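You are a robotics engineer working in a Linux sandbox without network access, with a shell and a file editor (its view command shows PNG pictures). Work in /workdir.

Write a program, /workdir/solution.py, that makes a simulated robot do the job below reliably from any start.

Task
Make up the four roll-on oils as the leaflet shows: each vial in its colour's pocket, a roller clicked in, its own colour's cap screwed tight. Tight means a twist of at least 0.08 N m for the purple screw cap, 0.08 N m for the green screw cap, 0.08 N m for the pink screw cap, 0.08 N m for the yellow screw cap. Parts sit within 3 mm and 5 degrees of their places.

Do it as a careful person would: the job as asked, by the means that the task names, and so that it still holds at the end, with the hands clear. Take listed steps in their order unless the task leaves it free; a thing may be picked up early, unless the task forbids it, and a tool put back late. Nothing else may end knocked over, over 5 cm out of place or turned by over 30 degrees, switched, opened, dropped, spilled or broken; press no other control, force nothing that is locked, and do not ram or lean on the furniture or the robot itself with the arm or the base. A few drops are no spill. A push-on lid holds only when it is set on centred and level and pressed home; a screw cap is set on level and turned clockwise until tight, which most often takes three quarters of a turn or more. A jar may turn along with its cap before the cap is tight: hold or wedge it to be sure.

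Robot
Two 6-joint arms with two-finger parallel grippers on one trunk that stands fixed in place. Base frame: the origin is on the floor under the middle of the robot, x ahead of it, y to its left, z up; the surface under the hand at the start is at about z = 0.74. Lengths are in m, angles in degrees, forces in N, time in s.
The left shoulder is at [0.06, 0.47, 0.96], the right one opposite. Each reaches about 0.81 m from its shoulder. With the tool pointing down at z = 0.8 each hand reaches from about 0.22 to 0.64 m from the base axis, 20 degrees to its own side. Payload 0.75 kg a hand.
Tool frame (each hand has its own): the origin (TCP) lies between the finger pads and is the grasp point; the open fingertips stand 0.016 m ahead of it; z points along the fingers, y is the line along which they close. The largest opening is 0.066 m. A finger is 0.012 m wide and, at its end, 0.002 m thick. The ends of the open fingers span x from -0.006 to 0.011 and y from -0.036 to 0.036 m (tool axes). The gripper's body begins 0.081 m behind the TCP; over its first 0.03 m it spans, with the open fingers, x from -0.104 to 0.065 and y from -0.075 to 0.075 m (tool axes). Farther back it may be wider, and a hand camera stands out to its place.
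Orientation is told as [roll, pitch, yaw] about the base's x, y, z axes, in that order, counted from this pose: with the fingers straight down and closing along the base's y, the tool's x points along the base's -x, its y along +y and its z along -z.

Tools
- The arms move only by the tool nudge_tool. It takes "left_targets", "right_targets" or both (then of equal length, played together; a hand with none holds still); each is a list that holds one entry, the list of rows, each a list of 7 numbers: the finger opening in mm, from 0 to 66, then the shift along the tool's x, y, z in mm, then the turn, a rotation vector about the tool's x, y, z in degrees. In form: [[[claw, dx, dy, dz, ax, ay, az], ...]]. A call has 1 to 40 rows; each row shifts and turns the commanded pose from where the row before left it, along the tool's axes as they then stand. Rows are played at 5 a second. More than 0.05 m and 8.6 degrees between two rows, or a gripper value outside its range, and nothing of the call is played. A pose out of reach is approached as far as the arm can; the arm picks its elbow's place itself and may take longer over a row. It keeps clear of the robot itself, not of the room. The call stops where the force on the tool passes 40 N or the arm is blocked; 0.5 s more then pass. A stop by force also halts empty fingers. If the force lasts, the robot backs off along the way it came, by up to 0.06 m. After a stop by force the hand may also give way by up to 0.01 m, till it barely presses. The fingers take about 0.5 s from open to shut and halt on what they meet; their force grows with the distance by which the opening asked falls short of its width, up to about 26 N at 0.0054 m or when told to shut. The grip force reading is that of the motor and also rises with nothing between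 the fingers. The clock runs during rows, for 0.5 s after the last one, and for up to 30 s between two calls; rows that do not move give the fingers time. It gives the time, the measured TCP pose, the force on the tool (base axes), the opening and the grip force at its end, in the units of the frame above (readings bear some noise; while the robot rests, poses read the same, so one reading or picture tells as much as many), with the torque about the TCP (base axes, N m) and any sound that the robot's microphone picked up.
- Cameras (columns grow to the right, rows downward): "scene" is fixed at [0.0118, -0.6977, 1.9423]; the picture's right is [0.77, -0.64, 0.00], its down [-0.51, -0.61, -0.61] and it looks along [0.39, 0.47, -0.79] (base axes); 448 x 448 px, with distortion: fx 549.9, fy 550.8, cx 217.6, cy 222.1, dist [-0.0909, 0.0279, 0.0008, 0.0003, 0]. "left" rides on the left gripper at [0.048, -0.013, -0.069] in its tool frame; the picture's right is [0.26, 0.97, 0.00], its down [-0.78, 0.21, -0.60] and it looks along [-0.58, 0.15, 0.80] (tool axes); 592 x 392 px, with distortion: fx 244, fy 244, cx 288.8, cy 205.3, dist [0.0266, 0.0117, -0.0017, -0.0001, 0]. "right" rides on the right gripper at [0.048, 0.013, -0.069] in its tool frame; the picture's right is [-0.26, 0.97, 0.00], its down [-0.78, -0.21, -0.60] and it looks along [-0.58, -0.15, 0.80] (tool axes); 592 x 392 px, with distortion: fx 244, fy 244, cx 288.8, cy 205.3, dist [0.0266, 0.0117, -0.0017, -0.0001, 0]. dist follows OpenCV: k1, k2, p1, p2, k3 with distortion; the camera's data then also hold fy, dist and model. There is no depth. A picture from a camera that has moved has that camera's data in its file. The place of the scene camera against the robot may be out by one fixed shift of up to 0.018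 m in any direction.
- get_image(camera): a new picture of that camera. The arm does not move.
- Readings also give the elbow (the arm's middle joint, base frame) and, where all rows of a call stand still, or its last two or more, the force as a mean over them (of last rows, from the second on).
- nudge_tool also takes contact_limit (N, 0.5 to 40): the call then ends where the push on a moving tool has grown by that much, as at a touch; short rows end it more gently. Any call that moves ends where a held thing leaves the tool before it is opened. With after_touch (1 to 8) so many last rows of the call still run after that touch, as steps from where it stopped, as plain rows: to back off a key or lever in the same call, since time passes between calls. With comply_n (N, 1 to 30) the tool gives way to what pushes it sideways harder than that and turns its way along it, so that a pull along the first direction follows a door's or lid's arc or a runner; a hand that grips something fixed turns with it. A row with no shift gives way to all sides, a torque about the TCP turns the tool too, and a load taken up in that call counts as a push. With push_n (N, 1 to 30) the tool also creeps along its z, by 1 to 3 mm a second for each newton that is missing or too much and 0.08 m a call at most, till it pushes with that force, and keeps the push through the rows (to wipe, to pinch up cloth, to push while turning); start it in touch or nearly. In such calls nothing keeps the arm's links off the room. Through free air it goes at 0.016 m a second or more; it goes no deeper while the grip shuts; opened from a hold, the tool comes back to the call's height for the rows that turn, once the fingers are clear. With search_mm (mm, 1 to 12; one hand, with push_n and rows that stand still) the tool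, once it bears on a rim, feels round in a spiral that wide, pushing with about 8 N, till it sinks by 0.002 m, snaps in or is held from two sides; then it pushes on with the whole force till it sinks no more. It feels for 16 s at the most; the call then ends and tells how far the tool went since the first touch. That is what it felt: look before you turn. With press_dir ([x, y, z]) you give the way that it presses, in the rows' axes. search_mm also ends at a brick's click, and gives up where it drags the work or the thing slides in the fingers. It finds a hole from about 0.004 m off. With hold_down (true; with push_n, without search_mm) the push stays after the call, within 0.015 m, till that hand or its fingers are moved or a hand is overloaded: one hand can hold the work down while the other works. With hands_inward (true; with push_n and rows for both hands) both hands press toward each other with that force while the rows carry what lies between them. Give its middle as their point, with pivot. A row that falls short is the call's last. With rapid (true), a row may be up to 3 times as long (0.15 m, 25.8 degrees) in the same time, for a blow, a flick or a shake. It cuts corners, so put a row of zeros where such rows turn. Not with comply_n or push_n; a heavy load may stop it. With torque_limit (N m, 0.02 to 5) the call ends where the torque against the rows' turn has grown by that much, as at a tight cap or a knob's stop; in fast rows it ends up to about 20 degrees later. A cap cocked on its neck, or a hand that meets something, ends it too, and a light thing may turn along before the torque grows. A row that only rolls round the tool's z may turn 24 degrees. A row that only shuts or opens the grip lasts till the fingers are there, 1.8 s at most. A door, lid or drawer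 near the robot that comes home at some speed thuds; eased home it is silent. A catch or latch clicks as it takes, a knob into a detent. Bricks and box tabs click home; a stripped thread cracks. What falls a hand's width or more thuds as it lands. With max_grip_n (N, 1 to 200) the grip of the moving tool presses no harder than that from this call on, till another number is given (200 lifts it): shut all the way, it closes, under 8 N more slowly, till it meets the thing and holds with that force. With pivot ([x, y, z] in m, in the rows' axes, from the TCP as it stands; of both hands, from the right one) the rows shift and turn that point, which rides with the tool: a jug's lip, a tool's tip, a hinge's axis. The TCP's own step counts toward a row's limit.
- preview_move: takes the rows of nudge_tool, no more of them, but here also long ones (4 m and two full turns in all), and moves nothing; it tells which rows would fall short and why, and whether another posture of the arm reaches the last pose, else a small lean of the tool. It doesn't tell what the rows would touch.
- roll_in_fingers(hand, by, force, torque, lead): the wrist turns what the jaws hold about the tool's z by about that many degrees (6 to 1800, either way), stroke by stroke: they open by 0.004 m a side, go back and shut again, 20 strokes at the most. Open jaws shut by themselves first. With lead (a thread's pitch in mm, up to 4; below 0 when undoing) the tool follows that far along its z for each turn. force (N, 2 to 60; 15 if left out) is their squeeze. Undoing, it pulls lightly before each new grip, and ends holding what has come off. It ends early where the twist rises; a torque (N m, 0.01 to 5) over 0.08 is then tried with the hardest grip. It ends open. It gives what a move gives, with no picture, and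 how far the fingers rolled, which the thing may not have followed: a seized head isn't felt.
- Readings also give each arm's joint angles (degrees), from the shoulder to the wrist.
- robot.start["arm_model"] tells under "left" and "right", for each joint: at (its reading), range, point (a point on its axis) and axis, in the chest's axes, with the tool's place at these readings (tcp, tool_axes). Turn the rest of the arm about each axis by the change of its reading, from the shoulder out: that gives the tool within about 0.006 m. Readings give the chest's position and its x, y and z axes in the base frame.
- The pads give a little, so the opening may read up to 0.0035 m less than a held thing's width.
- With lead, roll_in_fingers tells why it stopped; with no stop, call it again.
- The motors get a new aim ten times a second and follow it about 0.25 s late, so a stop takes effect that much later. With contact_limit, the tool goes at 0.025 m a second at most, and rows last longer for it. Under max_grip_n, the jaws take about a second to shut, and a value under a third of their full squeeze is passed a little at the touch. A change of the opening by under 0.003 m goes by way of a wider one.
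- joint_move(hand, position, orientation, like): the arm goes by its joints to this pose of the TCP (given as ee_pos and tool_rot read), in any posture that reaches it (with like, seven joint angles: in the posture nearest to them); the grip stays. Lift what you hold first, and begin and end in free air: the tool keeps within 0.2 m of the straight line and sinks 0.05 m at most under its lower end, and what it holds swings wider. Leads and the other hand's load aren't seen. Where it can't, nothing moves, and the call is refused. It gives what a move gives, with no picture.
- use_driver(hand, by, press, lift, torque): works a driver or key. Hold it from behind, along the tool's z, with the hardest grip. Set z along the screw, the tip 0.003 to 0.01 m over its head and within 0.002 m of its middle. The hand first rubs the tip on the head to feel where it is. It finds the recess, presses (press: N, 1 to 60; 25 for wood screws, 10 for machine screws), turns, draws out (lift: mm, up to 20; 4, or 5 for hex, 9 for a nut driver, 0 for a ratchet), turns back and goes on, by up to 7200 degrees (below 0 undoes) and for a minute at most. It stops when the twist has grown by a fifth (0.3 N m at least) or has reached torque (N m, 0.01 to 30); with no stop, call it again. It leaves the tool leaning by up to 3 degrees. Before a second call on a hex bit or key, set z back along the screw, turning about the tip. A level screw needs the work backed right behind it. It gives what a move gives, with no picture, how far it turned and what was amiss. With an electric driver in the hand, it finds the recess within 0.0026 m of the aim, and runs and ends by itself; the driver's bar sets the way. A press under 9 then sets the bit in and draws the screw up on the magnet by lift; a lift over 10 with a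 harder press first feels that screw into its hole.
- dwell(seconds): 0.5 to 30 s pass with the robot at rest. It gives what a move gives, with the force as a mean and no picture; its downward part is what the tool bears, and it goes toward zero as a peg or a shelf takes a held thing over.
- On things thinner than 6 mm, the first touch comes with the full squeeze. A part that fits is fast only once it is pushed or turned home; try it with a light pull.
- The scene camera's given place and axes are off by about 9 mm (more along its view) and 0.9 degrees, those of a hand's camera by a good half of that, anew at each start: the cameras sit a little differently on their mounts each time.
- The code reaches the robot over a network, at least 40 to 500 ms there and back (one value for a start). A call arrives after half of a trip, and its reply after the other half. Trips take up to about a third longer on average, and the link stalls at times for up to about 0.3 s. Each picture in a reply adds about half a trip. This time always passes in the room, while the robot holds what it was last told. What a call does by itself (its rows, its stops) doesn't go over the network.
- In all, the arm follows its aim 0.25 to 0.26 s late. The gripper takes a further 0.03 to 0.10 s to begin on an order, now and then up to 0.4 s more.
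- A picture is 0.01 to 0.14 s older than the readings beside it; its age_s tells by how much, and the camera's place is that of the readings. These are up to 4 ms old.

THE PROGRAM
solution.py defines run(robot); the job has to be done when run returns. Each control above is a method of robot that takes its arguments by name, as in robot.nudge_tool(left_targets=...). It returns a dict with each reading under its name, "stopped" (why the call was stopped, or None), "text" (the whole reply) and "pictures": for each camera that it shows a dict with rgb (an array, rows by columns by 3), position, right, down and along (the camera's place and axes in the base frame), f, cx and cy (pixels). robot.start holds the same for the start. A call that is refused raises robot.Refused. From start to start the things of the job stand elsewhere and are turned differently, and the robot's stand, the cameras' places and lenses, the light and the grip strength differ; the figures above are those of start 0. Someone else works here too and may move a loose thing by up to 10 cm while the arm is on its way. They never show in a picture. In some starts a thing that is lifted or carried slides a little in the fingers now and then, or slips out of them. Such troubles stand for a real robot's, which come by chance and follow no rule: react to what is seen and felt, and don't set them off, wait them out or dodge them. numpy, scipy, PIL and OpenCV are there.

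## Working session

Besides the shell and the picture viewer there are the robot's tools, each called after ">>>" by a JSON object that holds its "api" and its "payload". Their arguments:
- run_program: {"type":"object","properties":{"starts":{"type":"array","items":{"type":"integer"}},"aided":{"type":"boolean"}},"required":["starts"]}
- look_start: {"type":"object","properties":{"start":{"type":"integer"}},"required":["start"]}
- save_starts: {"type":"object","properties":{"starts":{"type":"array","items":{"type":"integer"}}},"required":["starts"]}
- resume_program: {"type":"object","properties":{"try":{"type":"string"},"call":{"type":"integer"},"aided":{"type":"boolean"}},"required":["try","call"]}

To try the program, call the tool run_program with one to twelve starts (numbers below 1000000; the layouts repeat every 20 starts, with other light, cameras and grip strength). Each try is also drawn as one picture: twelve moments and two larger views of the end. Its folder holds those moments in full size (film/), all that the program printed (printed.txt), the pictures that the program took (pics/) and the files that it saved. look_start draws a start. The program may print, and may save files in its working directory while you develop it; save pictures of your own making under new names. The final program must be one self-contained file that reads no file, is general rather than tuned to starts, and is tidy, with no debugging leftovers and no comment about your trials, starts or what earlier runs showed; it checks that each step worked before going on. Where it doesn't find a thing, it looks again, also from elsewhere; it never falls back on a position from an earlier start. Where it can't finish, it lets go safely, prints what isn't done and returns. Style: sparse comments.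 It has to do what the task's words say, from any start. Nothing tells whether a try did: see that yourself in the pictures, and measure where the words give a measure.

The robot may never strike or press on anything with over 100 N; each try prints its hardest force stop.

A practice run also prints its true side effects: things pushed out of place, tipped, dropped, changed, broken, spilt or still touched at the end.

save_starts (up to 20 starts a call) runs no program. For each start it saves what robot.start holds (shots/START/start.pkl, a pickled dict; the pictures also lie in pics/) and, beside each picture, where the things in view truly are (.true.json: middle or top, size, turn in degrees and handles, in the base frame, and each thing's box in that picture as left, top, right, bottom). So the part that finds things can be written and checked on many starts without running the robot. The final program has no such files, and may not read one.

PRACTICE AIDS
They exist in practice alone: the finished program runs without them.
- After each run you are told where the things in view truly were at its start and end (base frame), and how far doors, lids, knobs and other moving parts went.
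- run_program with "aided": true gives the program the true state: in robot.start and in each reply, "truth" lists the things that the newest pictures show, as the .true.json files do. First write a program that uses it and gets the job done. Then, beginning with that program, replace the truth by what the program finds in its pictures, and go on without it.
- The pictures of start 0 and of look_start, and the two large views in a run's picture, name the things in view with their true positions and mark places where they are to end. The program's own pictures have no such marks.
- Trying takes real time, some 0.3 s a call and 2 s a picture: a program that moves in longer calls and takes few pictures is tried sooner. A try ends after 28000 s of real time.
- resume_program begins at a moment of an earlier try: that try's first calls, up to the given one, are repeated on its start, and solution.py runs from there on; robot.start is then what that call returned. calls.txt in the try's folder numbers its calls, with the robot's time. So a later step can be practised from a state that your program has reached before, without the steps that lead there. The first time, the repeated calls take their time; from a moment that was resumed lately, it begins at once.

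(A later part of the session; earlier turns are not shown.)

>>> {"api": "run_program", "payload": {"starts": [2000,2001,2002,2003,2004,2005,2006,2007,2008,2009,2010,2011]}}

```text
start 2000: the program ran to its end; ended at 1279 s after 619 calls; force stops 0; side effects: none; picture: runs/045_start2000/film.png
truly, at the start (base frame, m): slate filling block middle [0.577, -0.021, 0.754], turned -112.0 degrees; lavender oil vial middle [0.607, 0.205, 0.784], turned -99.0 degrees; mint oil vial middle [0.542, 0.306, 0.784], turned -99.0 degrees; rose oil vial middle [0.621, 0.294, 0.784], turned -99.0 degrees; lemon oil vial middle [0.528, 0.217, 0.784], turned -99.0 degrees; roller ball middle [0.611, -0.321, 0.764], turned -84.0 degrees; purple screw cap middle [0.542, -0.43, 0.763], turned -84.0 degrees; roller ball middle [0.617, -0.371, 0.764], turned -84.0 degrees; green screw cap middle [0.532, -0.327, 0.763], turned -84.0 degrees; roller ball middle [0.622, -0.421, 0.764], turned -84.0 degrees; pink screw cap middle [0.547, -0.482, 0.763], turned -84.0 degrees; roller ball middle [0.627, -0.471, 0.764], turned -84.0 degrees; yellow screw cap middle [0.537, -0.378, 0.763], turned -84.0 degrees; oil bottle board middle [0.564, 0.257, 0.744], turned -99.0 degrees; roller board middle [0.569, -0.401, 0.751], turned -84.0 degrees
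truly, at the end (base frame, m): slate filling block middle [0.317, -0.073, 0.754], turned -142.0 degrees; lavender oil vial middle [0.386, -0.03, 0.788], turned -143.0 degrees; mint oil vial middle [0.343, -0.063, 0.788], turned -144.0 degrees; rose oil vial middle [0.3, -0.096, 0.788], turned -144.0 degrees; lemon oil vial middle [0.258, -0.129, 0.788], turned -144.0 degrees; roller ball middle [0.258, -0.129, 0.827], turned -42.0 degrees; purple screw cap middle [0.386, -0.03, 0.828], turned -38.0 degrees; roller ball middle [0.343, -0.063, 0.827], turned -42.0 degrees; green screw cap middle [0.343, -0.063, 0.828], turned -47.0 degrees; roller ball middle [0.386, -0.03, 0.827], turned -38.0 degrees; pink screw cap middle [0.3, -0.096, 0.828], turned -24.0 degrees; yellow screw cap middle [0.258, -0.129, 0.828], turned -37.0 degrees; oil bottle board middle [0.564, 0.257, 0.744], turned -99.0 degrees; roller board middle [0.57, -0.401, 0.751], turned -84.0 degrees

start 2001: the program ran to its end; ended at 1329 s after 609 calls; force stops 0; side effects: none; picture: runs/045_start2001/film.png
truly, at the start (base frame, m): slate filling block middle [0.589, -0.055, 0.754], turned -64.0 degrees; lavender oil vial middle [0.628, 0.213, 0.784], turned -89.0 degrees; mint oil vial middle [0.547, 0.302, 0.784], turned -89.0 degrees; rose oil vial middle [0.627, 0.303, 0.784], turned -89.0 degrees; lemon oil vial middle [0.548, 0.212, 0.784], turned -89.0 degrees; roller ball middle [0.616, -0.323, 0.764], turned -101.0 degrees; purple screw cap middle [0.519, -0.407, 0.763], turned -101.0 degrees; roller ball middle [0.607, -0.372, 0.764], turned -101.0 degrees; green screw cap middle [0.538, -0.305, 0.763], turned -101.0 degrees; roller ball middle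 [0.598, -0.421, 0.764], turned -101.0 degrees; pink screw cap middle [0.509, -0.458, 0.763], turned -101.0 degrees; roller ball middle [0.588, -0.471, 0.764], turned -101.0 degrees; yellow screw cap middle [0.529, -0.356, 0.763], turned -101.0 degrees; roller board middle [0.553, -0.387, 0.751], turned -101.0 degrees; oil bottle board middle [0.577, 0.257, 0.744], turned -89.0 degrees
truly, at the end (base frame, m): slate filling block middle [0.328, -0.071, 0.754], turned -151.0 degrees; lavender oil vial middle [0.403, -0.039, 0.788], turned -153.0 degrees; mint oil vial middle [0.355, -0.065, 0.788], turned -152.0 degrees; rose oil vial middle [0.308, -0.091, 0.788], turned -153.0 degrees; lemon oil vial middle [0.261, -0.117, 0.788], turned -152.0 degrees; roller ball middle [0.261, -0.117, 0.827], turned -57.0 degrees; purple screw cap middle [0.403, -0.039, 0.828], turned -54.0 degrees; roller ball middle [0.308, -0.091, 0.827], turned -56.0 degrees; green screw cap middle [0.355, -0.065, 0.828], turned -64.0 degrees; roller ball middle [0.355, -0.065, 0.827], turned -52.0 degrees; pink screw cap middle [0.308, -0.091, 0.828], turned -47.0 degrees; yellow screw cap middle [0.261, -0.117, 0.828], turned -55.0 degrees; roller board middle [0.554, -0.387, 0.751], turned -101.0 degrees; oil bottle board middle [0.577, 0.257, 0.744], turned -89.0 degrees

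start 2002: the program ran to its end; ended at 1091 s after 611 calls; force stops 0; side effects: none; picture: runs/045_start2002/film.png
truly, at the start (base frame, m): slate filling block middle [0.548, -0.01, 0.754], turned -68.0 degrees; lavender oil vial middle [0.615, 0.218, 0.784], turned -85.0 degrees; mint oil vial middle [0.528, 0.302, 0.784], turned -85.0 degrees; rose oil vial middle [0.608, 0.308, 0.784], turned -85.0 degrees; lemon oil vial middle [0.535, 0.212, 0.784], turned -85.0 degrees; roller ball middle [0.629, -0.316, 0.764], turned -101.0 degrees; purple screw cap middle [0.531, -0.399, 0.763], turned -101.0 degrees; roller ball middle [0.62, -0.365, 0.764], turned -101.0 degrees; green screw cap middle [0.552, -0.297, 0.763], turned -101.0 degrees; roller ball middle [0.61, -0.414, 0.764], turned -101.0 degrees; pink screw cap middle [0.521, -0.45, 0.763], turned -101.0 degrees; roller ball middle [0.6, -0.463, 0.764], turned -101.0 degrees; yellow screw cap middle [0.541, -0.348, 0.763], turned -101.0 degrees; roller board middle [0.566, -0.379, 0.751], turned -101.0 degrees
truly, at the end (base frame, m): slate filling block middle [0.332, -0.076, 0.754], turned -143.0 degrees; lavender oil vial middle [0.402, -0.034, 0.788], turned -144.0 degrees; mint oil vial middle [0.358, -0.067, 0.788], turned -144.0 degrees; rose oil vial middle [0.315, -0.099, 0.788], turned -145.0 degrees; lemon oil vial middle [0.272, -0.131, 0.788], turned -145.0 degrees; roller ball middle [0.272, -0.131, 0.827], turned -60.0 degrees; purple screw cap middle [0.402, -0.034, 0.828], turned -54.0 degrees; roller ball middle [0.315, -0.099, 0.827], turned -58.0 degrees; green screw cap middle [0.358, -0.067, 0.828], turned -68.0 degrees; roller ball middle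 [0.358, -0.067, 0.827], turned -54.0 degrees; pink screw cap middle [0.315, -0.099, 0.828], turned -48.0 degrees; yellow screw cap middle [0.272, -0.131, 0.828], turned -59.0 degrees; roller board middle [0.566, -0.38, 0.751], turned -101.0 degrees; oil bottle board middle [0.562, 0.259, 0.744], turned -85.0 degrees

start 2003: the program ran to its end; ended at 1083 s after 619 calls; force stops 0; side effects: none; picture: runs/045_start2003/film.png
truly, at the start (base frame, m): slate filling block middle [0.585, -0.022, 0.754], turned -86.0 degrees; lavender oil vial middle [0.624, 0.198, 0.784], turned -92.0 degrees; mint oil vial middle [0.548, 0.291, 0.784], turned -92.0 degrees; rose oil vial middle [0.628, 0.288, 0.784], turned -92.0 degrees; lemon oil vial middle [0.544, 0.201, 0.784], turned -92.0 degrees; roller ball middle [0.608, -0.314, 0.764], turned -90.0 degrees; purple screw cap middle [0.528, -0.414, 0.763], turned -90.0 degrees; roller ball middle [0.608, -0.364, 0.764], turned -90.0 degrees; green screw cap middle [0.528, -0.31, 0.763], turned -90.0 degrees; roller ball middle [0.608, -0.414, 0.764], turned -90.0 degrees; pink screw cap middle [0.528, -0.466, 0.763], turned -90.0 degrees; roller ball middle [0.608, -0.464, 0.764], turned -90.0 degrees; yellow screw cap middle [0.528, -0.362, 0.763], turned -90.0 degrees; roller board middle [0.558, -0.389, 0.751], turned -90.0 degrees
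truly, at the end (base frame, m): slate filling block middle [0.323, -0.073, 0.754], turned -155.0 degrees; lavender oil vial middle [0.399, -0.045, 0.788], turned -156.0 degrees; mint oil vial middle [0.35, -0.069, 0.788], turned -156.0 degrees; rose oil vial middle [0.302, -0.092, 0.788], turned -156.0 degrees; lemon oil vial middle [0.253, -0.115, 0.788], turned -156.0 degrees; roller ball middle [0.253, -0.115, 0.827], turned -47.0 degrees; purple screw cap middle [0.399, -0.045, 0.828], turned -46.0 degrees; roller ball middle [0.302, -0.092, 0.827], turned -45.0 degrees; green screw cap middle [0.35, -0.069, 0.828], turned -53.0 degrees; roller ball middle [0.35, -0.069, 0.827], turned -45.0 degrees; pink screw cap middle [0.302, -0.092, 0.828], turned -34.0 degrees; roller ball middle [0.399, -0.045, 0.827], turned -41.0 degrees; yellow screw cap middle [0.253, -0.115, 0.828], turned -43.0 degrees; roller board middle [0.559, -0.389, 0.751], turned -90.0 degrees; oil bottle board middle [0.576, 0.245, 0.744], turned -92.0 degrees

start 2004: the program ran to its end; ended at 1039 s after 589 calls; force stops 0; side effects: none; picture: runs/045_start2004/film.png
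truly, at the start (base frame, m): slate filling block middle [0.615, -0.093, 0.754], turned -89.0 degrees; lavender oil vial middle [0.614, 0.215, 0.784], turned -82.0 degrees; mint oil vial middle [0.522, 0.293, 0.784], turned -82.0 degrees; rose oil vial middle [0.602, 0.305, 0.784], turned -82.0 degrees; lemon oil vial middle [0.535, 0.204, 0.784], turned -82.0 degrees; roller ball middle [0.586, -0.312, 0.764], turned -76.0 degrees; purple screw cap middle [0.532, -0.429, 0.763], turned -76.0 degrees; roller ball middle [0.598, -0.361, 0.764], turned -76.0 degrees; green screw cap middle [0.508, -0.328, 0.763], turned -76.0 degrees; roller ball middle [0.61, -0.409, 0.764], turned -76.0 degrees; pink screw cap middle [0.544, -0.479, 0.763], turned -76.0 degrees; roller ball middle [0.621, -0.458, 0.764], turned -76.0 degrees; yellow screw cap middle [0.52, -0.378, 0.763], turned -76.0 degrees; roller board middle [0.555, -0.397, 0.751], turned -76.0 degrees; oil bottle board middle [0.558, 0.253, 0.744], turned -82.0 degrees
truly, at the end (base frame, m): slate filling block middle [0.319, -0.072, 0.754], turned -150.0 degrees; lavender oil vial middle [0.393, -0.039, 0.788], turned -152.0 degrees; mint oil vial middle [0.346, -0.066, 0.788], turned -151.0 degrees; rose oil vial middle [0.3, -0.093, 0.788], turned -151.0 degrees; lemon oil vial middle [0.253, -0.12, 0.788], turned -152.0 degrees; roller ball middle [0.346, -0.066, 0.827], turned -40.0 degrees; purple screw cap middle [0.393, -0.039, 0.828], turned -22.0 degrees; roller ball middle [0.393, -0.039, 0.827], turned -38.0 degrees; green screw cap middle [0.346, -0.066, 0.828], turned -60.0 degrees; roller ball middle [0.3, -0.093, 0.827], turned -27.0 degrees; pink screw cap middle [0.3, -0.093, 0.828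], turned -18.0 degrees; roller ball middle [0.253, -0.12, 0.827], turned -20.0 degrees; yellow screw cap middle [0.253, -0.12, 0.828], turned -6.0 degrees; oil bottle board middle [0.558, 0.253, 0.744], turned -82.0 degrees; roller board middle [0.556, -0.397, 0.751], turned -76.0 degrees

start 2005: the program ran to its end; ended at 1134 s after 623 calls; force stops 0; side effects: none; picture: runs/045_start2005/film.png
truly, at the start (base frame, m): slate filling block middle [0.544, -0.045, 0.754], turned -67.0 degrees; lavender oil vial middle [0.603, 0.214, 0.784], turned -92.0 degrees; mint oil vial middle [0.527, 0.308, 0.784], turned -92.0 degrees; rose oil vial middle [0.607, 0.304, 0.784], turned -92.0 degrees; lemon oil vial middle [0.523, 0.218, 0.784], turned -92.0 degrees; roller ball middle [0.615, -0.315, 0.764], turned -90.0 degrees; purple screw cap middle [0.535, -0.416, 0.763], turned -90.0 degrees; roller ball middle [0.615, -0.365, 0.764], turned -90.0 degrees; green screw cap middle [0.535, -0.312, 0.763], turned -90.0 degrees; roller ball middle [0.615, -0.415, 0.764], turned -90.0 degrees; pink screw cap middle [0.535, -0.468, 0.763], turned -90.0 degrees; roller ball middle [0.615, -0.465, 0.764], turned -90.0 degrees; yellow screw cap middle [0.535, -0.364, 0.763], turned -90.0 degrees; oil bottle board middle [0.555, 0.261, 0.744], turned -92.0 degrees
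truly, at the end (base frame, m): slate filling block middle [0.332, -0.077, 0.754], turned -144.0 degrees; lavender oil vial middle [0.402, -0.036, 0.788], turned -146.0 degrees; mint oil vial middle [0.358, -0.068, 0.788], turned -146.0 degrees; rose oil vial middle [0.315, -0.099, 0.788], turned -146.0 degrees; lemon oil vial middle [0.271, -0.131, 0.788], turned -146.0 degrees; roller ball middle [0.271, -0.131, 0.827], turned -48.0 degrees; purple screw cap middle [0.402, -0.036, 0.828], turned -47.0 degrees; roller ball middle [0.315, -0.099, 0.827], turned -46.0 degrees; green screw cap middle [0.358, -0.068, 0.828], turned -55.0 degrees; roller ball middle [0.358, -0.068, 0.827], turned -45.0 degrees; pink screw cap middle [0.315, -0.099, 0.828], turned -29.0 degrees; yellow screw cap middle [0.271, -0.131, 0.828], turned -40.0 degrees; oil bottle board middle [0.555, 0.261, 0.744], turned -92.0 degrees; roller board middle [0.566, -0.39, 0.751], turned -90.0 degrees

start 2006: the program ran to its end; ended at 1100 s after 640 calls; force stops 0; side effects: none; picture: runs/045_start2006/film.png
truly, at the start (base frame, m): slate filling block middle [0.601, -0.034, 0.754], turned -95.0 degrees; lavender oil vial middle [0.617, 0.193, 0.784], turned -90.0 degrees; mint oil vial middle [0.537, 0.283, 0.784], turned -90.0 degrees; rose oil vial middle [0.617, 0.283, 0.784], turned -90.0 degrees; lemon oil vial middle [0.537, 0.193, 0.784], turned -90.0 degrees; roller ball middle [0.633, -0.322, 0.764], turned -98.0 degrees; purple screw cap middle [0.539, -0.411, 0.763], turned -98.0 degrees; roller ball middle [0.626, -0.372, 0.764], turned -98.0 degrees; green screw cap middle [0.554, -0.308, 0.763], turned -98.0 degrees; roller ball middle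 [0.619, -0.422, 0.764], turned -98.0 degrees; pink screw cap middle [0.532, -0.463, 0.763], turned -98.0 degrees; roller ball middle [0.612, -0.471, 0.764], turned -98.0 degrees; yellow screw cap middle [0.547, -0.36, 0.763], turned -98.0 degrees; roller board middle [0.573, -0.39, 0.751], turned -98.0 degrees
truly, at the end (base frame, m): slate filling block middle [0.328, -0.083, 0.754], turned -154.0 degrees; lavender oil vial middle [0.404, -0.055, 0.788], turned -155.0 degrees; mint oil vial middle [0.356, -0.078, 0.788], turned -155.0 degrees; rose oil vial middle [0.307, -0.102, 0.788], turned -156.0 degrees; lemon oil vial middle [0.258, -0.125, 0.788], turned -156.0 degrees; roller ball middle [0.258, -0.125, 0.827], turned -54.0 degrees; purple screw cap middle [0.404, -0.055, 0.828], turned -56.0 degrees; roller ball middle [0.307, -0.102, 0.827], turned -52.0 degrees; green screw cap middle [0.356, -0.078, 0.828], turned -60.0 degrees; roller ball middle [0.356, -0.078, 0.827], turned -50.0 degrees; pink screw cap middle [0.307, -0.102, 0.828], turned -44.0 degrees; roller ball middle [0.404, -0.055, 0.827], turned -49.0 degrees; yellow screw cap middle [0.258, -0.125, 0.828], turned -45.0 degrees; oil bottle board middle [0.567, 0.238, 0.744], turned -90.0 degrees; roller board middle [0.575, -0.389, 0.751], turned -98.0 degrees

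start 2007: the program ran to its end; ended at 1082 s after 616 calls; force stops 0; side effects: none; picture: runs/045_start2007/film.png
truly, at the start (base frame, m): slate filling block middle [0.598, -0.066, 0.754], turned -88.0 degrees; lavender oil vial middle [0.63, 0.215, 0.784], turned -81.0 degrees; mint oil vial middle [0.537, 0.292, 0.784], turned -81.0 degrees; rose oil vial middle [0.616, 0.304, 0.784], turned -81.0 degrees; lemon oil vial middle [0.551, 0.203, 0.784], turned -81.0 degrees; roller ball middle [0.617, -0.33, 0.764], turned -104.0 degrees; purple screw cap middle [0.514, -0.408, 0.763], turned -104.0 degrees; roller ball middle [0.604, -0.378, 0.764], turned -104.0 degrees; green screw cap middle [0.54, -0.307, 0.763], turned -104.0 degrees; roller ball middle [0.592, -0.427, 0.764], turned -104.0 degrees; pink screw cap middle [0.501, -0.458, 0.763], turned -104.0 degrees; roller ball middle [0.579, -0.475, 0.764], turned -104.0 degrees; yellow screw cap middle [0.527, -0.357, 0.763], turned -104.0 degrees; roller board middle [0.55, -0.39, 0.751], turned -104.0 degrees
truly, at the end (base frame, m): slate filling block middle [0.339, -0.084, 0.754], turned -155.0 degrees; lavender oil vial middle [0.415, -0.058, 0.788], turned -157.0 degrees; mint oil vial middle [0.366, -0.08, 0.788], turned -157.0 degrees; rose oil vial middle [0.317, -0.103, 0.788], turned -156.0 degrees; lemon oil vial middle [0.268, -0.125, 0.788], turned -156.0 degrees; roller ball middle [0.268, -0.125, 0.827], turned -62.0 degrees; purple screw cap middle [0.415, -0.058, 0.828], turned -65.0 degrees; roller ball middle [0.317, -0.103, 0.827], turned -60.0 degrees; green screw cap middle [0.366, -0.08, 0.828], turned -74.0 degrees; roller ball middle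 [0.366, -0.08, 0.827], turned -58.0 degrees; pink screw cap middle [0.317, -0.103, 0.828], turned -48.0 degrees; roller ball middle [0.415, -0.058, 0.827], turned -56.0 degrees; yellow screw cap middle [0.268, -0.125, 0.828], turned -53.0 degrees; roller board middle [0.552, -0.39, 0.751], turned -105.0 degrees; oil bottle board middle [0.574, 0.252, 0.744], turned -81.0 degrees

start 2008: the program ran to its end; ended at 1242 s after 606 calls; force stops 0; side effects: none; picture: runs/045_start2008/film.png
truly, at the start (base frame, m): slate filling block middle [0.572, -0.056, 0.754], turned -82.0 degrees; lavender oil vial middle [0.615, 0.205, 0.784], turned -90.0 degrees; mint oil vial middle [0.535, 0.295, 0.784], turned -90.0 degrees; rose oil vial middle [0.615, 0.295, 0.784], turned -90.0 degrees; lemon oil vial middle [0.535, 0.205, 0.784], turned -90.0 degrees; roller ball middle [0.592, -0.317, 0.764], turned -83.0 degrees; purple screw cap middle [0.524, -0.426, 0.763], turned -83.0 degrees; roller ball middle [0.598, -0.367, 0.764], turned -83.0 degrees; green screw cap middle [0.512, -0.323, 0.763], turned -83.0 degrees; roller ball middle [0.604, -0.416, 0.764], turned -83.0 degrees; pink screw cap middle [0.53, -0.478, 0.763], turned -83.0 degrees; roller ball middle [0.609, -0.466, 0.764], turned -83.0 degrees; yellow screw cap middle [0.518, -0.375, 0.763], turned -83.0 degrees; oil bottle board middle [0.565, 0.25, 0.744], turned -90.0 degrees
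truly, at the end (base frame, m): slate filling block middle [0.334, -0.07, 0.754], turned -156.0 degrees; lavender oil vial middle [0.411, -0.045, 0.788], turned -158.0 degrees; mint oil vial middle [0.362, -0.067, 0.788], turned -158.0 degrees; rose oil vial middle [0.312, -0.088, 0.788], turned -157.0 degrees; lemon oil vial middle [0.263, -0.11, 0.788], turned -157.0 degrees; roller ball middle [0.263, -0.11, 0.827], turned -38.0 degrees; purple screw cap middle [0.411, -0.045, 0.828], turned -30.0 degrees; roller ball middle [0.362, -0.067, 0.827], turned -43.0 degrees; green screw cap middle [0.362, -0.067, 0.828], turned -44.0 degrees; roller ball middle [0.411, -0.045, 0.827], turned -39.0 degrees; pink screw cap middle [0.312, -0.088, 0.828], turned -23.0 degrees; roller ball middle [0.312, -0.088, 0.827], turned -29.0 degrees; yellow screw cap middle [0.263, -0.11, 0.828], turned -29.0 degrees; roller board middle [0.552, -0.397, 0.751], turned -83.0 degrees; oil bottle board middle [0.565, 0.25, 0.744], turned -90.0 degrees

start 2009: the program ran to its end; ended at 1170 s after 614 calls; force stops 0; side effects: none; picture: runs/045_start2009/film.png
truly, at the start (base frame, m): slate filling block middle [0.553, -0.09, 0.754], turned -80.0 degrees; lavender oil vial middle [0.615, 0.205, 0.784], turned -90.0 degrees; mint oil vial middle [0.535, 0.295, 0.784], turned -90.0 degrees; rose oil vial middle [0.615, 0.295, 0.784], turned -90.0 degrees; lemon oil vial middle [0.535, 0.205, 0.784], turned -90.0 degrees; roller ball middle [0.605, -0.328, 0.764], turned -94.0 degrees; purple screw cap middle [0.518, -0.423, 0.763], turned -94.0 degrees; roller ball middle [0.601, -0.378, 0.764], turned -94.0 degrees; green screw cap middle [0.525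, -0.319, 0.763], turned -94.0 degrees; roller ball middle [0.598, -0.427, 0.764], turned -94.0 degrees; pink screw cap middle [0.514, -0.475, 0.763], turned -94.0 degrees; roller ball middle [0.594, -0.477, 0.764], turned -94.0 degrees; yellow screw cap middle [0.522, -0.371, 0.763], turned -94.0 degrees; roller board middle [0.55, -0.399, 0.751], turned -94.0 degrees; oil bottle board middle [0.565, 0.25, 0.744], turned -90.0 degrees
truly, at the end (base frame, m): slate filling block middle [0.328, -0.077, 0.754], turned -157.0 degrees; lavender oil vial middle [0.406, -0.053, 0.788], turned -158.0 degrees; mint oil vial middle [0.356, -0.074, 0.788], turned -158.0 degrees; rose oil vial middle [0.307, -0.095, 0.788], turned -158.0 degrees; lemon oil vial middle [0.257, -0.117, 0.788], turned -158.0 degrees; roller ball middle [0.257, -0.117, 0.827], turned -49.0 degrees; purple screw cap middle [0.406, -0.053, 0.828], turned -49.0 degrees; roller ball middle [0.307, -0.095, 0.827], turned -48.0 degrees; green screw cap middle [0.356, -0.074, 0.828], turned -55.0 degrees; roller ball middle [0.356, -0.074, 0.827], turned -49.0 degrees; pink screw cap middle [0.307, -0.095, 0.828], turned -39.0 degrees; roller ball middle [0.406, -0.053, 0.827], turned -48.0 degrees; yellow screw cap middle [0.257, -0.117, 0.828], turned -40.0 degrees; roller board middle [0.552, -0.399, 0.751], turned -94.0 degrees; oil bottle board middle [0.565, 0.25, 0.744], turned -90.0 degrees

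start 2010: the program ran to its end; ended at 1232 s after 627 calls; force stops 0; side effects: none; picture: runs/045_start2010/film.png
truly, at the start (base frame, m): slate filling block middle [0.543, -0.093, 0.754], turned -100.0 degrees; lavender oil vial middle [0.603, 0.2, 0.784], turned -93.0 degrees; mint oil vial middle [0.528, 0.294, 0.784], turned -93.0 degrees; rose oil vial middle [0.608, 0.29, 0.784], turned -93.0 degrees; lemon oil vial middle [0.523, 0.204, 0.784], turned -93.0 degrees; roller ball middle [0.601, -0.305, 0.764], turned -94.0 degrees; purple screw cap middle [0.514, -0.401, 0.763], turned -94.0 degrees; roller ball middle [0.597, -0.355, 0.764], turned -94.0 degrees; green screw cap middle [0.521, -0.297, 0.763], turned -94.0 degrees; roller ball middle [0.594, -0.405, 0.764], turned -94.0 degrees; pink screw cap middle [0.511, -0.453, 0.763], turned -94.0 degrees; roller ball middle [0.591, -0.455, 0.764], turned -94.0 degrees; yellow screw cap middle [0.518, -0.349, 0.763], turned -94.0 degrees; roller board middle [0.546, -0.377, 0.751], turned -94.0 degrees
truly, at the end (base frame, m): slate filling block middle [0.332, -0.066, 0.754], turned -160.0 degrees; lavender oil vial middle [0.411, -0.046, 0.788], turned -162.0 degrees; mint oil vial middle [0.36, -0.064, 0.788], turned -161.0 degrees; rose oil vial middle [0.309, -0.083, 0.788], turned -162.0 degrees; lemon oil vial middle [0.259, -0.101, 0.788], turned -162.0 degrees; roller ball middle [0.259, -0.101, 0.827], turned -50.0 degrees; purple screw cap middle [0.411, -0.046, 0.828], turned -54.0 degrees; roller ball middle [0.309, -0.083, 0.827], turned -48.0 degrees; green screw cap middle [0.36, -0.064, 0.828], turned -52.0 degrees; roller ball middle [0.36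, -0.064, 0.827], turned -50.0 degrees; pink screw cap middle [0.309, -0.083, 0.828], turned -36.0 degrees; roller ball middle [0.411, -0.046, 0.827], turned -45.0 degrees; yellow screw cap middle [0.259, -0.101, 0.828], turned -48.0 degrees; roller board middle [0.547, -0.377, 0.751], turned -94.0 degrees; oil bottle board middle [0.555, 0.248, 0.744], turned -93.0 degrees
the cap is no longer where it was

start 2011: the program ran to its end; ended at 1233 s after 630 calls; force stops 0; side effects: none; picture: runs/045_start2011/film.png
truly, at the start (base frame, m): slate filling block middle [0.596, -0.031, 0.754], turned -78.0 degrees; lavender oil vial middle [0.613, 0.199, 0.784], turned -93.0 degrees; mint oil vial middle [0.538, 0.294, 0.784], turned -93.0 degrees; rose oil vial middle [0.618, 0.289, 0.784], turned -93.0 degrees; lemon oil vial middle [0.533, 0.204, 0.784], turned -93.0 degrees; roller ball middle [0.591, -0.308, 0.764], turned -82.0 degrees; purple screw cap middle [0.527, -0.419, 0.763], turned -82.0 degrees; roller ball middle [0.599, -0.357, 0.764], turned -82.0 degrees; green screw cap middle [0.512, -0.316, 0.763], turned -82.0 degrees; roller ball middle [0.606, -0.407, 0.764], turned -82.0 degrees; pink screw cap middle [0.534, -0.471, 0.763], turned -82.0 degrees; roller ball middle [0.613, -0.456, 0.764], turned -82.0 degrees; yellow screw cap middle [0.519, -0.368, 0.763], turned -82.0 degrees; roller board middle [0.553, -0.389, 0.751], turned -82.0 degrees; oil bottle board middle [0.565, 0.247, 0.744], turned -93.0 degrees
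truly, at the end (base frame, m): slate filling block middle [0.333, -0.081, 0.754], turned -153.0 degrees; lavender oil vial middle [0.409, -0.051, 0.788], turned -153.0 degrees; mint oil vial middle [0.361, -0.076, 0.788], turned -153.0 degrees; rose oil vial middle [0.313, -0.1, 0.788], turned -154.0 degrees; lemon oil vial middle [0.264, -0.125, 0.788], turned -154.0 degrees; roller ball middle [0.313, -0.1, 0.827], turned -44.0 degrees; roller ball middle [0.409, -0.051, 0.827], turned -44.0 degrees; green screw cap middle [0.361, -0.076, 0.828], turned -48.0 degrees; roller ball middle [0.361, -0.076, 0.827], turned -36.0 degrees; pink screw cap middle [0.313, -0.1, 0.828], turned -22.0 degrees; roller ball middle [0.264, -0.125, 0.827], turned -19.0 degrees; yellow screw cap middle [0.264, -0.125, 0.828], turned -39.0 degrees; roller board middle [0.553, -0.388, 0.751], turned -82.0 degrees; oil bottle board middle [0.565, 0.247, 0.744], turned -93.0 degrees
```

View /workdir/runs/045_start2011/film.png

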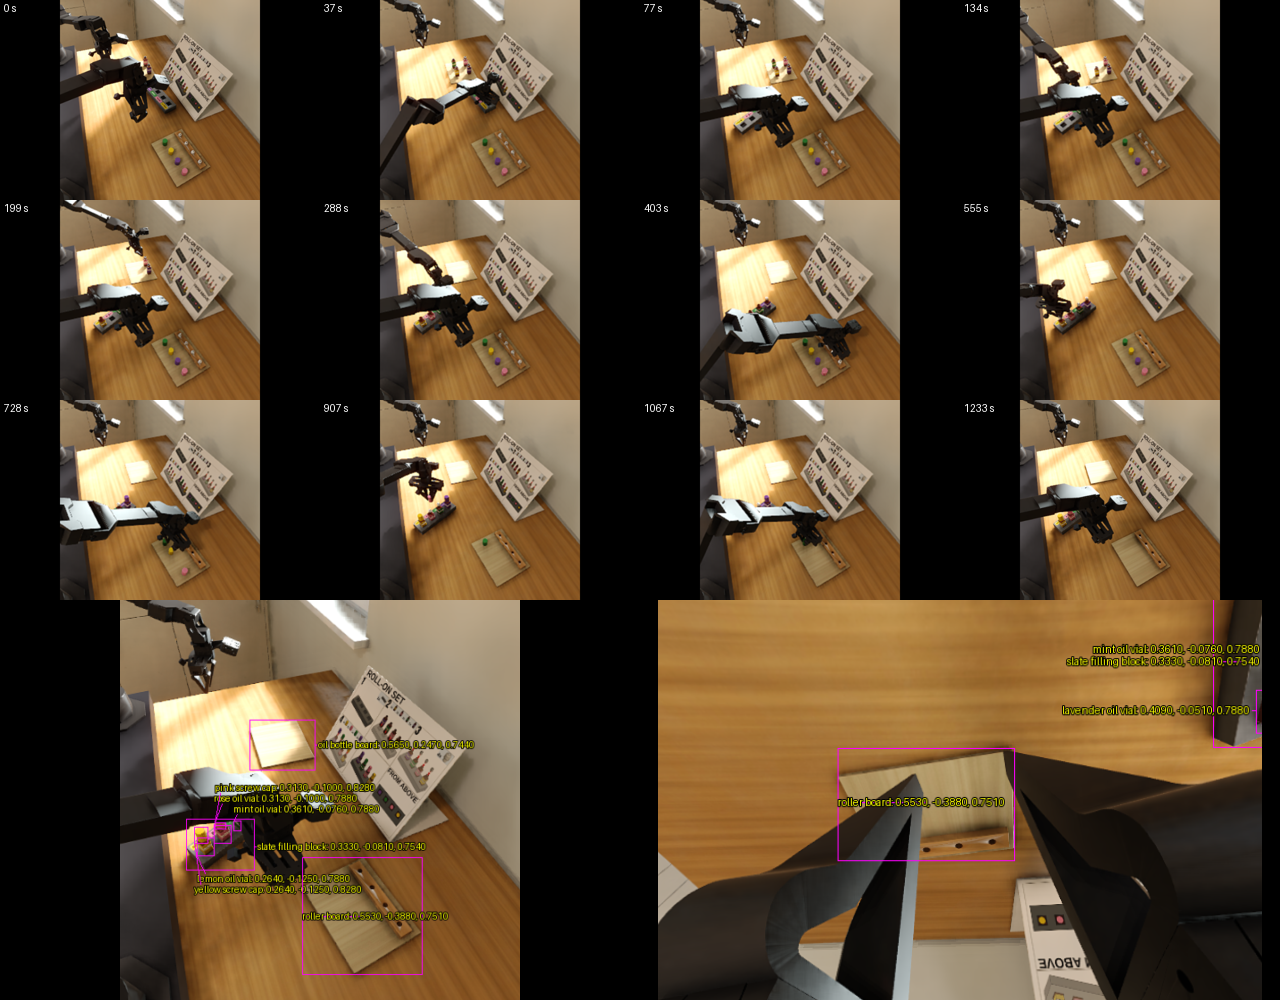

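```bash
cd /workdir && cp solution.py dev/final_v1.py && for d in runs/045_*; do echo "$d: $(cat $d/printed.txt | tr '\n' '|' | cut -c1-200)"; done; ls runs/045_start2011 runs/045_start2011/film; wc -l dev/p*.py
```

```text
runs/045_start2000: 
runs/045_start2001: 
runs/045_start2002: 
runs/045_start2003: 
runs/045_start2004: 
runs/045_start2005: 
runs/045_start2006: 
runs/045_start2007: 
runs/045_start2008: 
runs/045_start2009: 
runs/045_start2010: the cap is no longer where it was|
runs/045_start2011: 
runs/045_start2011:
calls.txt
film
film.png
pics
printed.txt
solution.py

runs/045_start2011/film:
00_0s.png
01_37s.png
02_77s.png
03_134s.png
04_199s.png
05_288s.png
06_403s.png
07_555s.png
08_728s.png
09_907s.png
10_1067s.png
11_1233s.png
  110 dev/p1_math.py
  199 dev/p2_shapes.py
  265 dev/p3_view.py
  267 dev/p4_arm.py
  616 dev/p5_job.py
 1457 total
```

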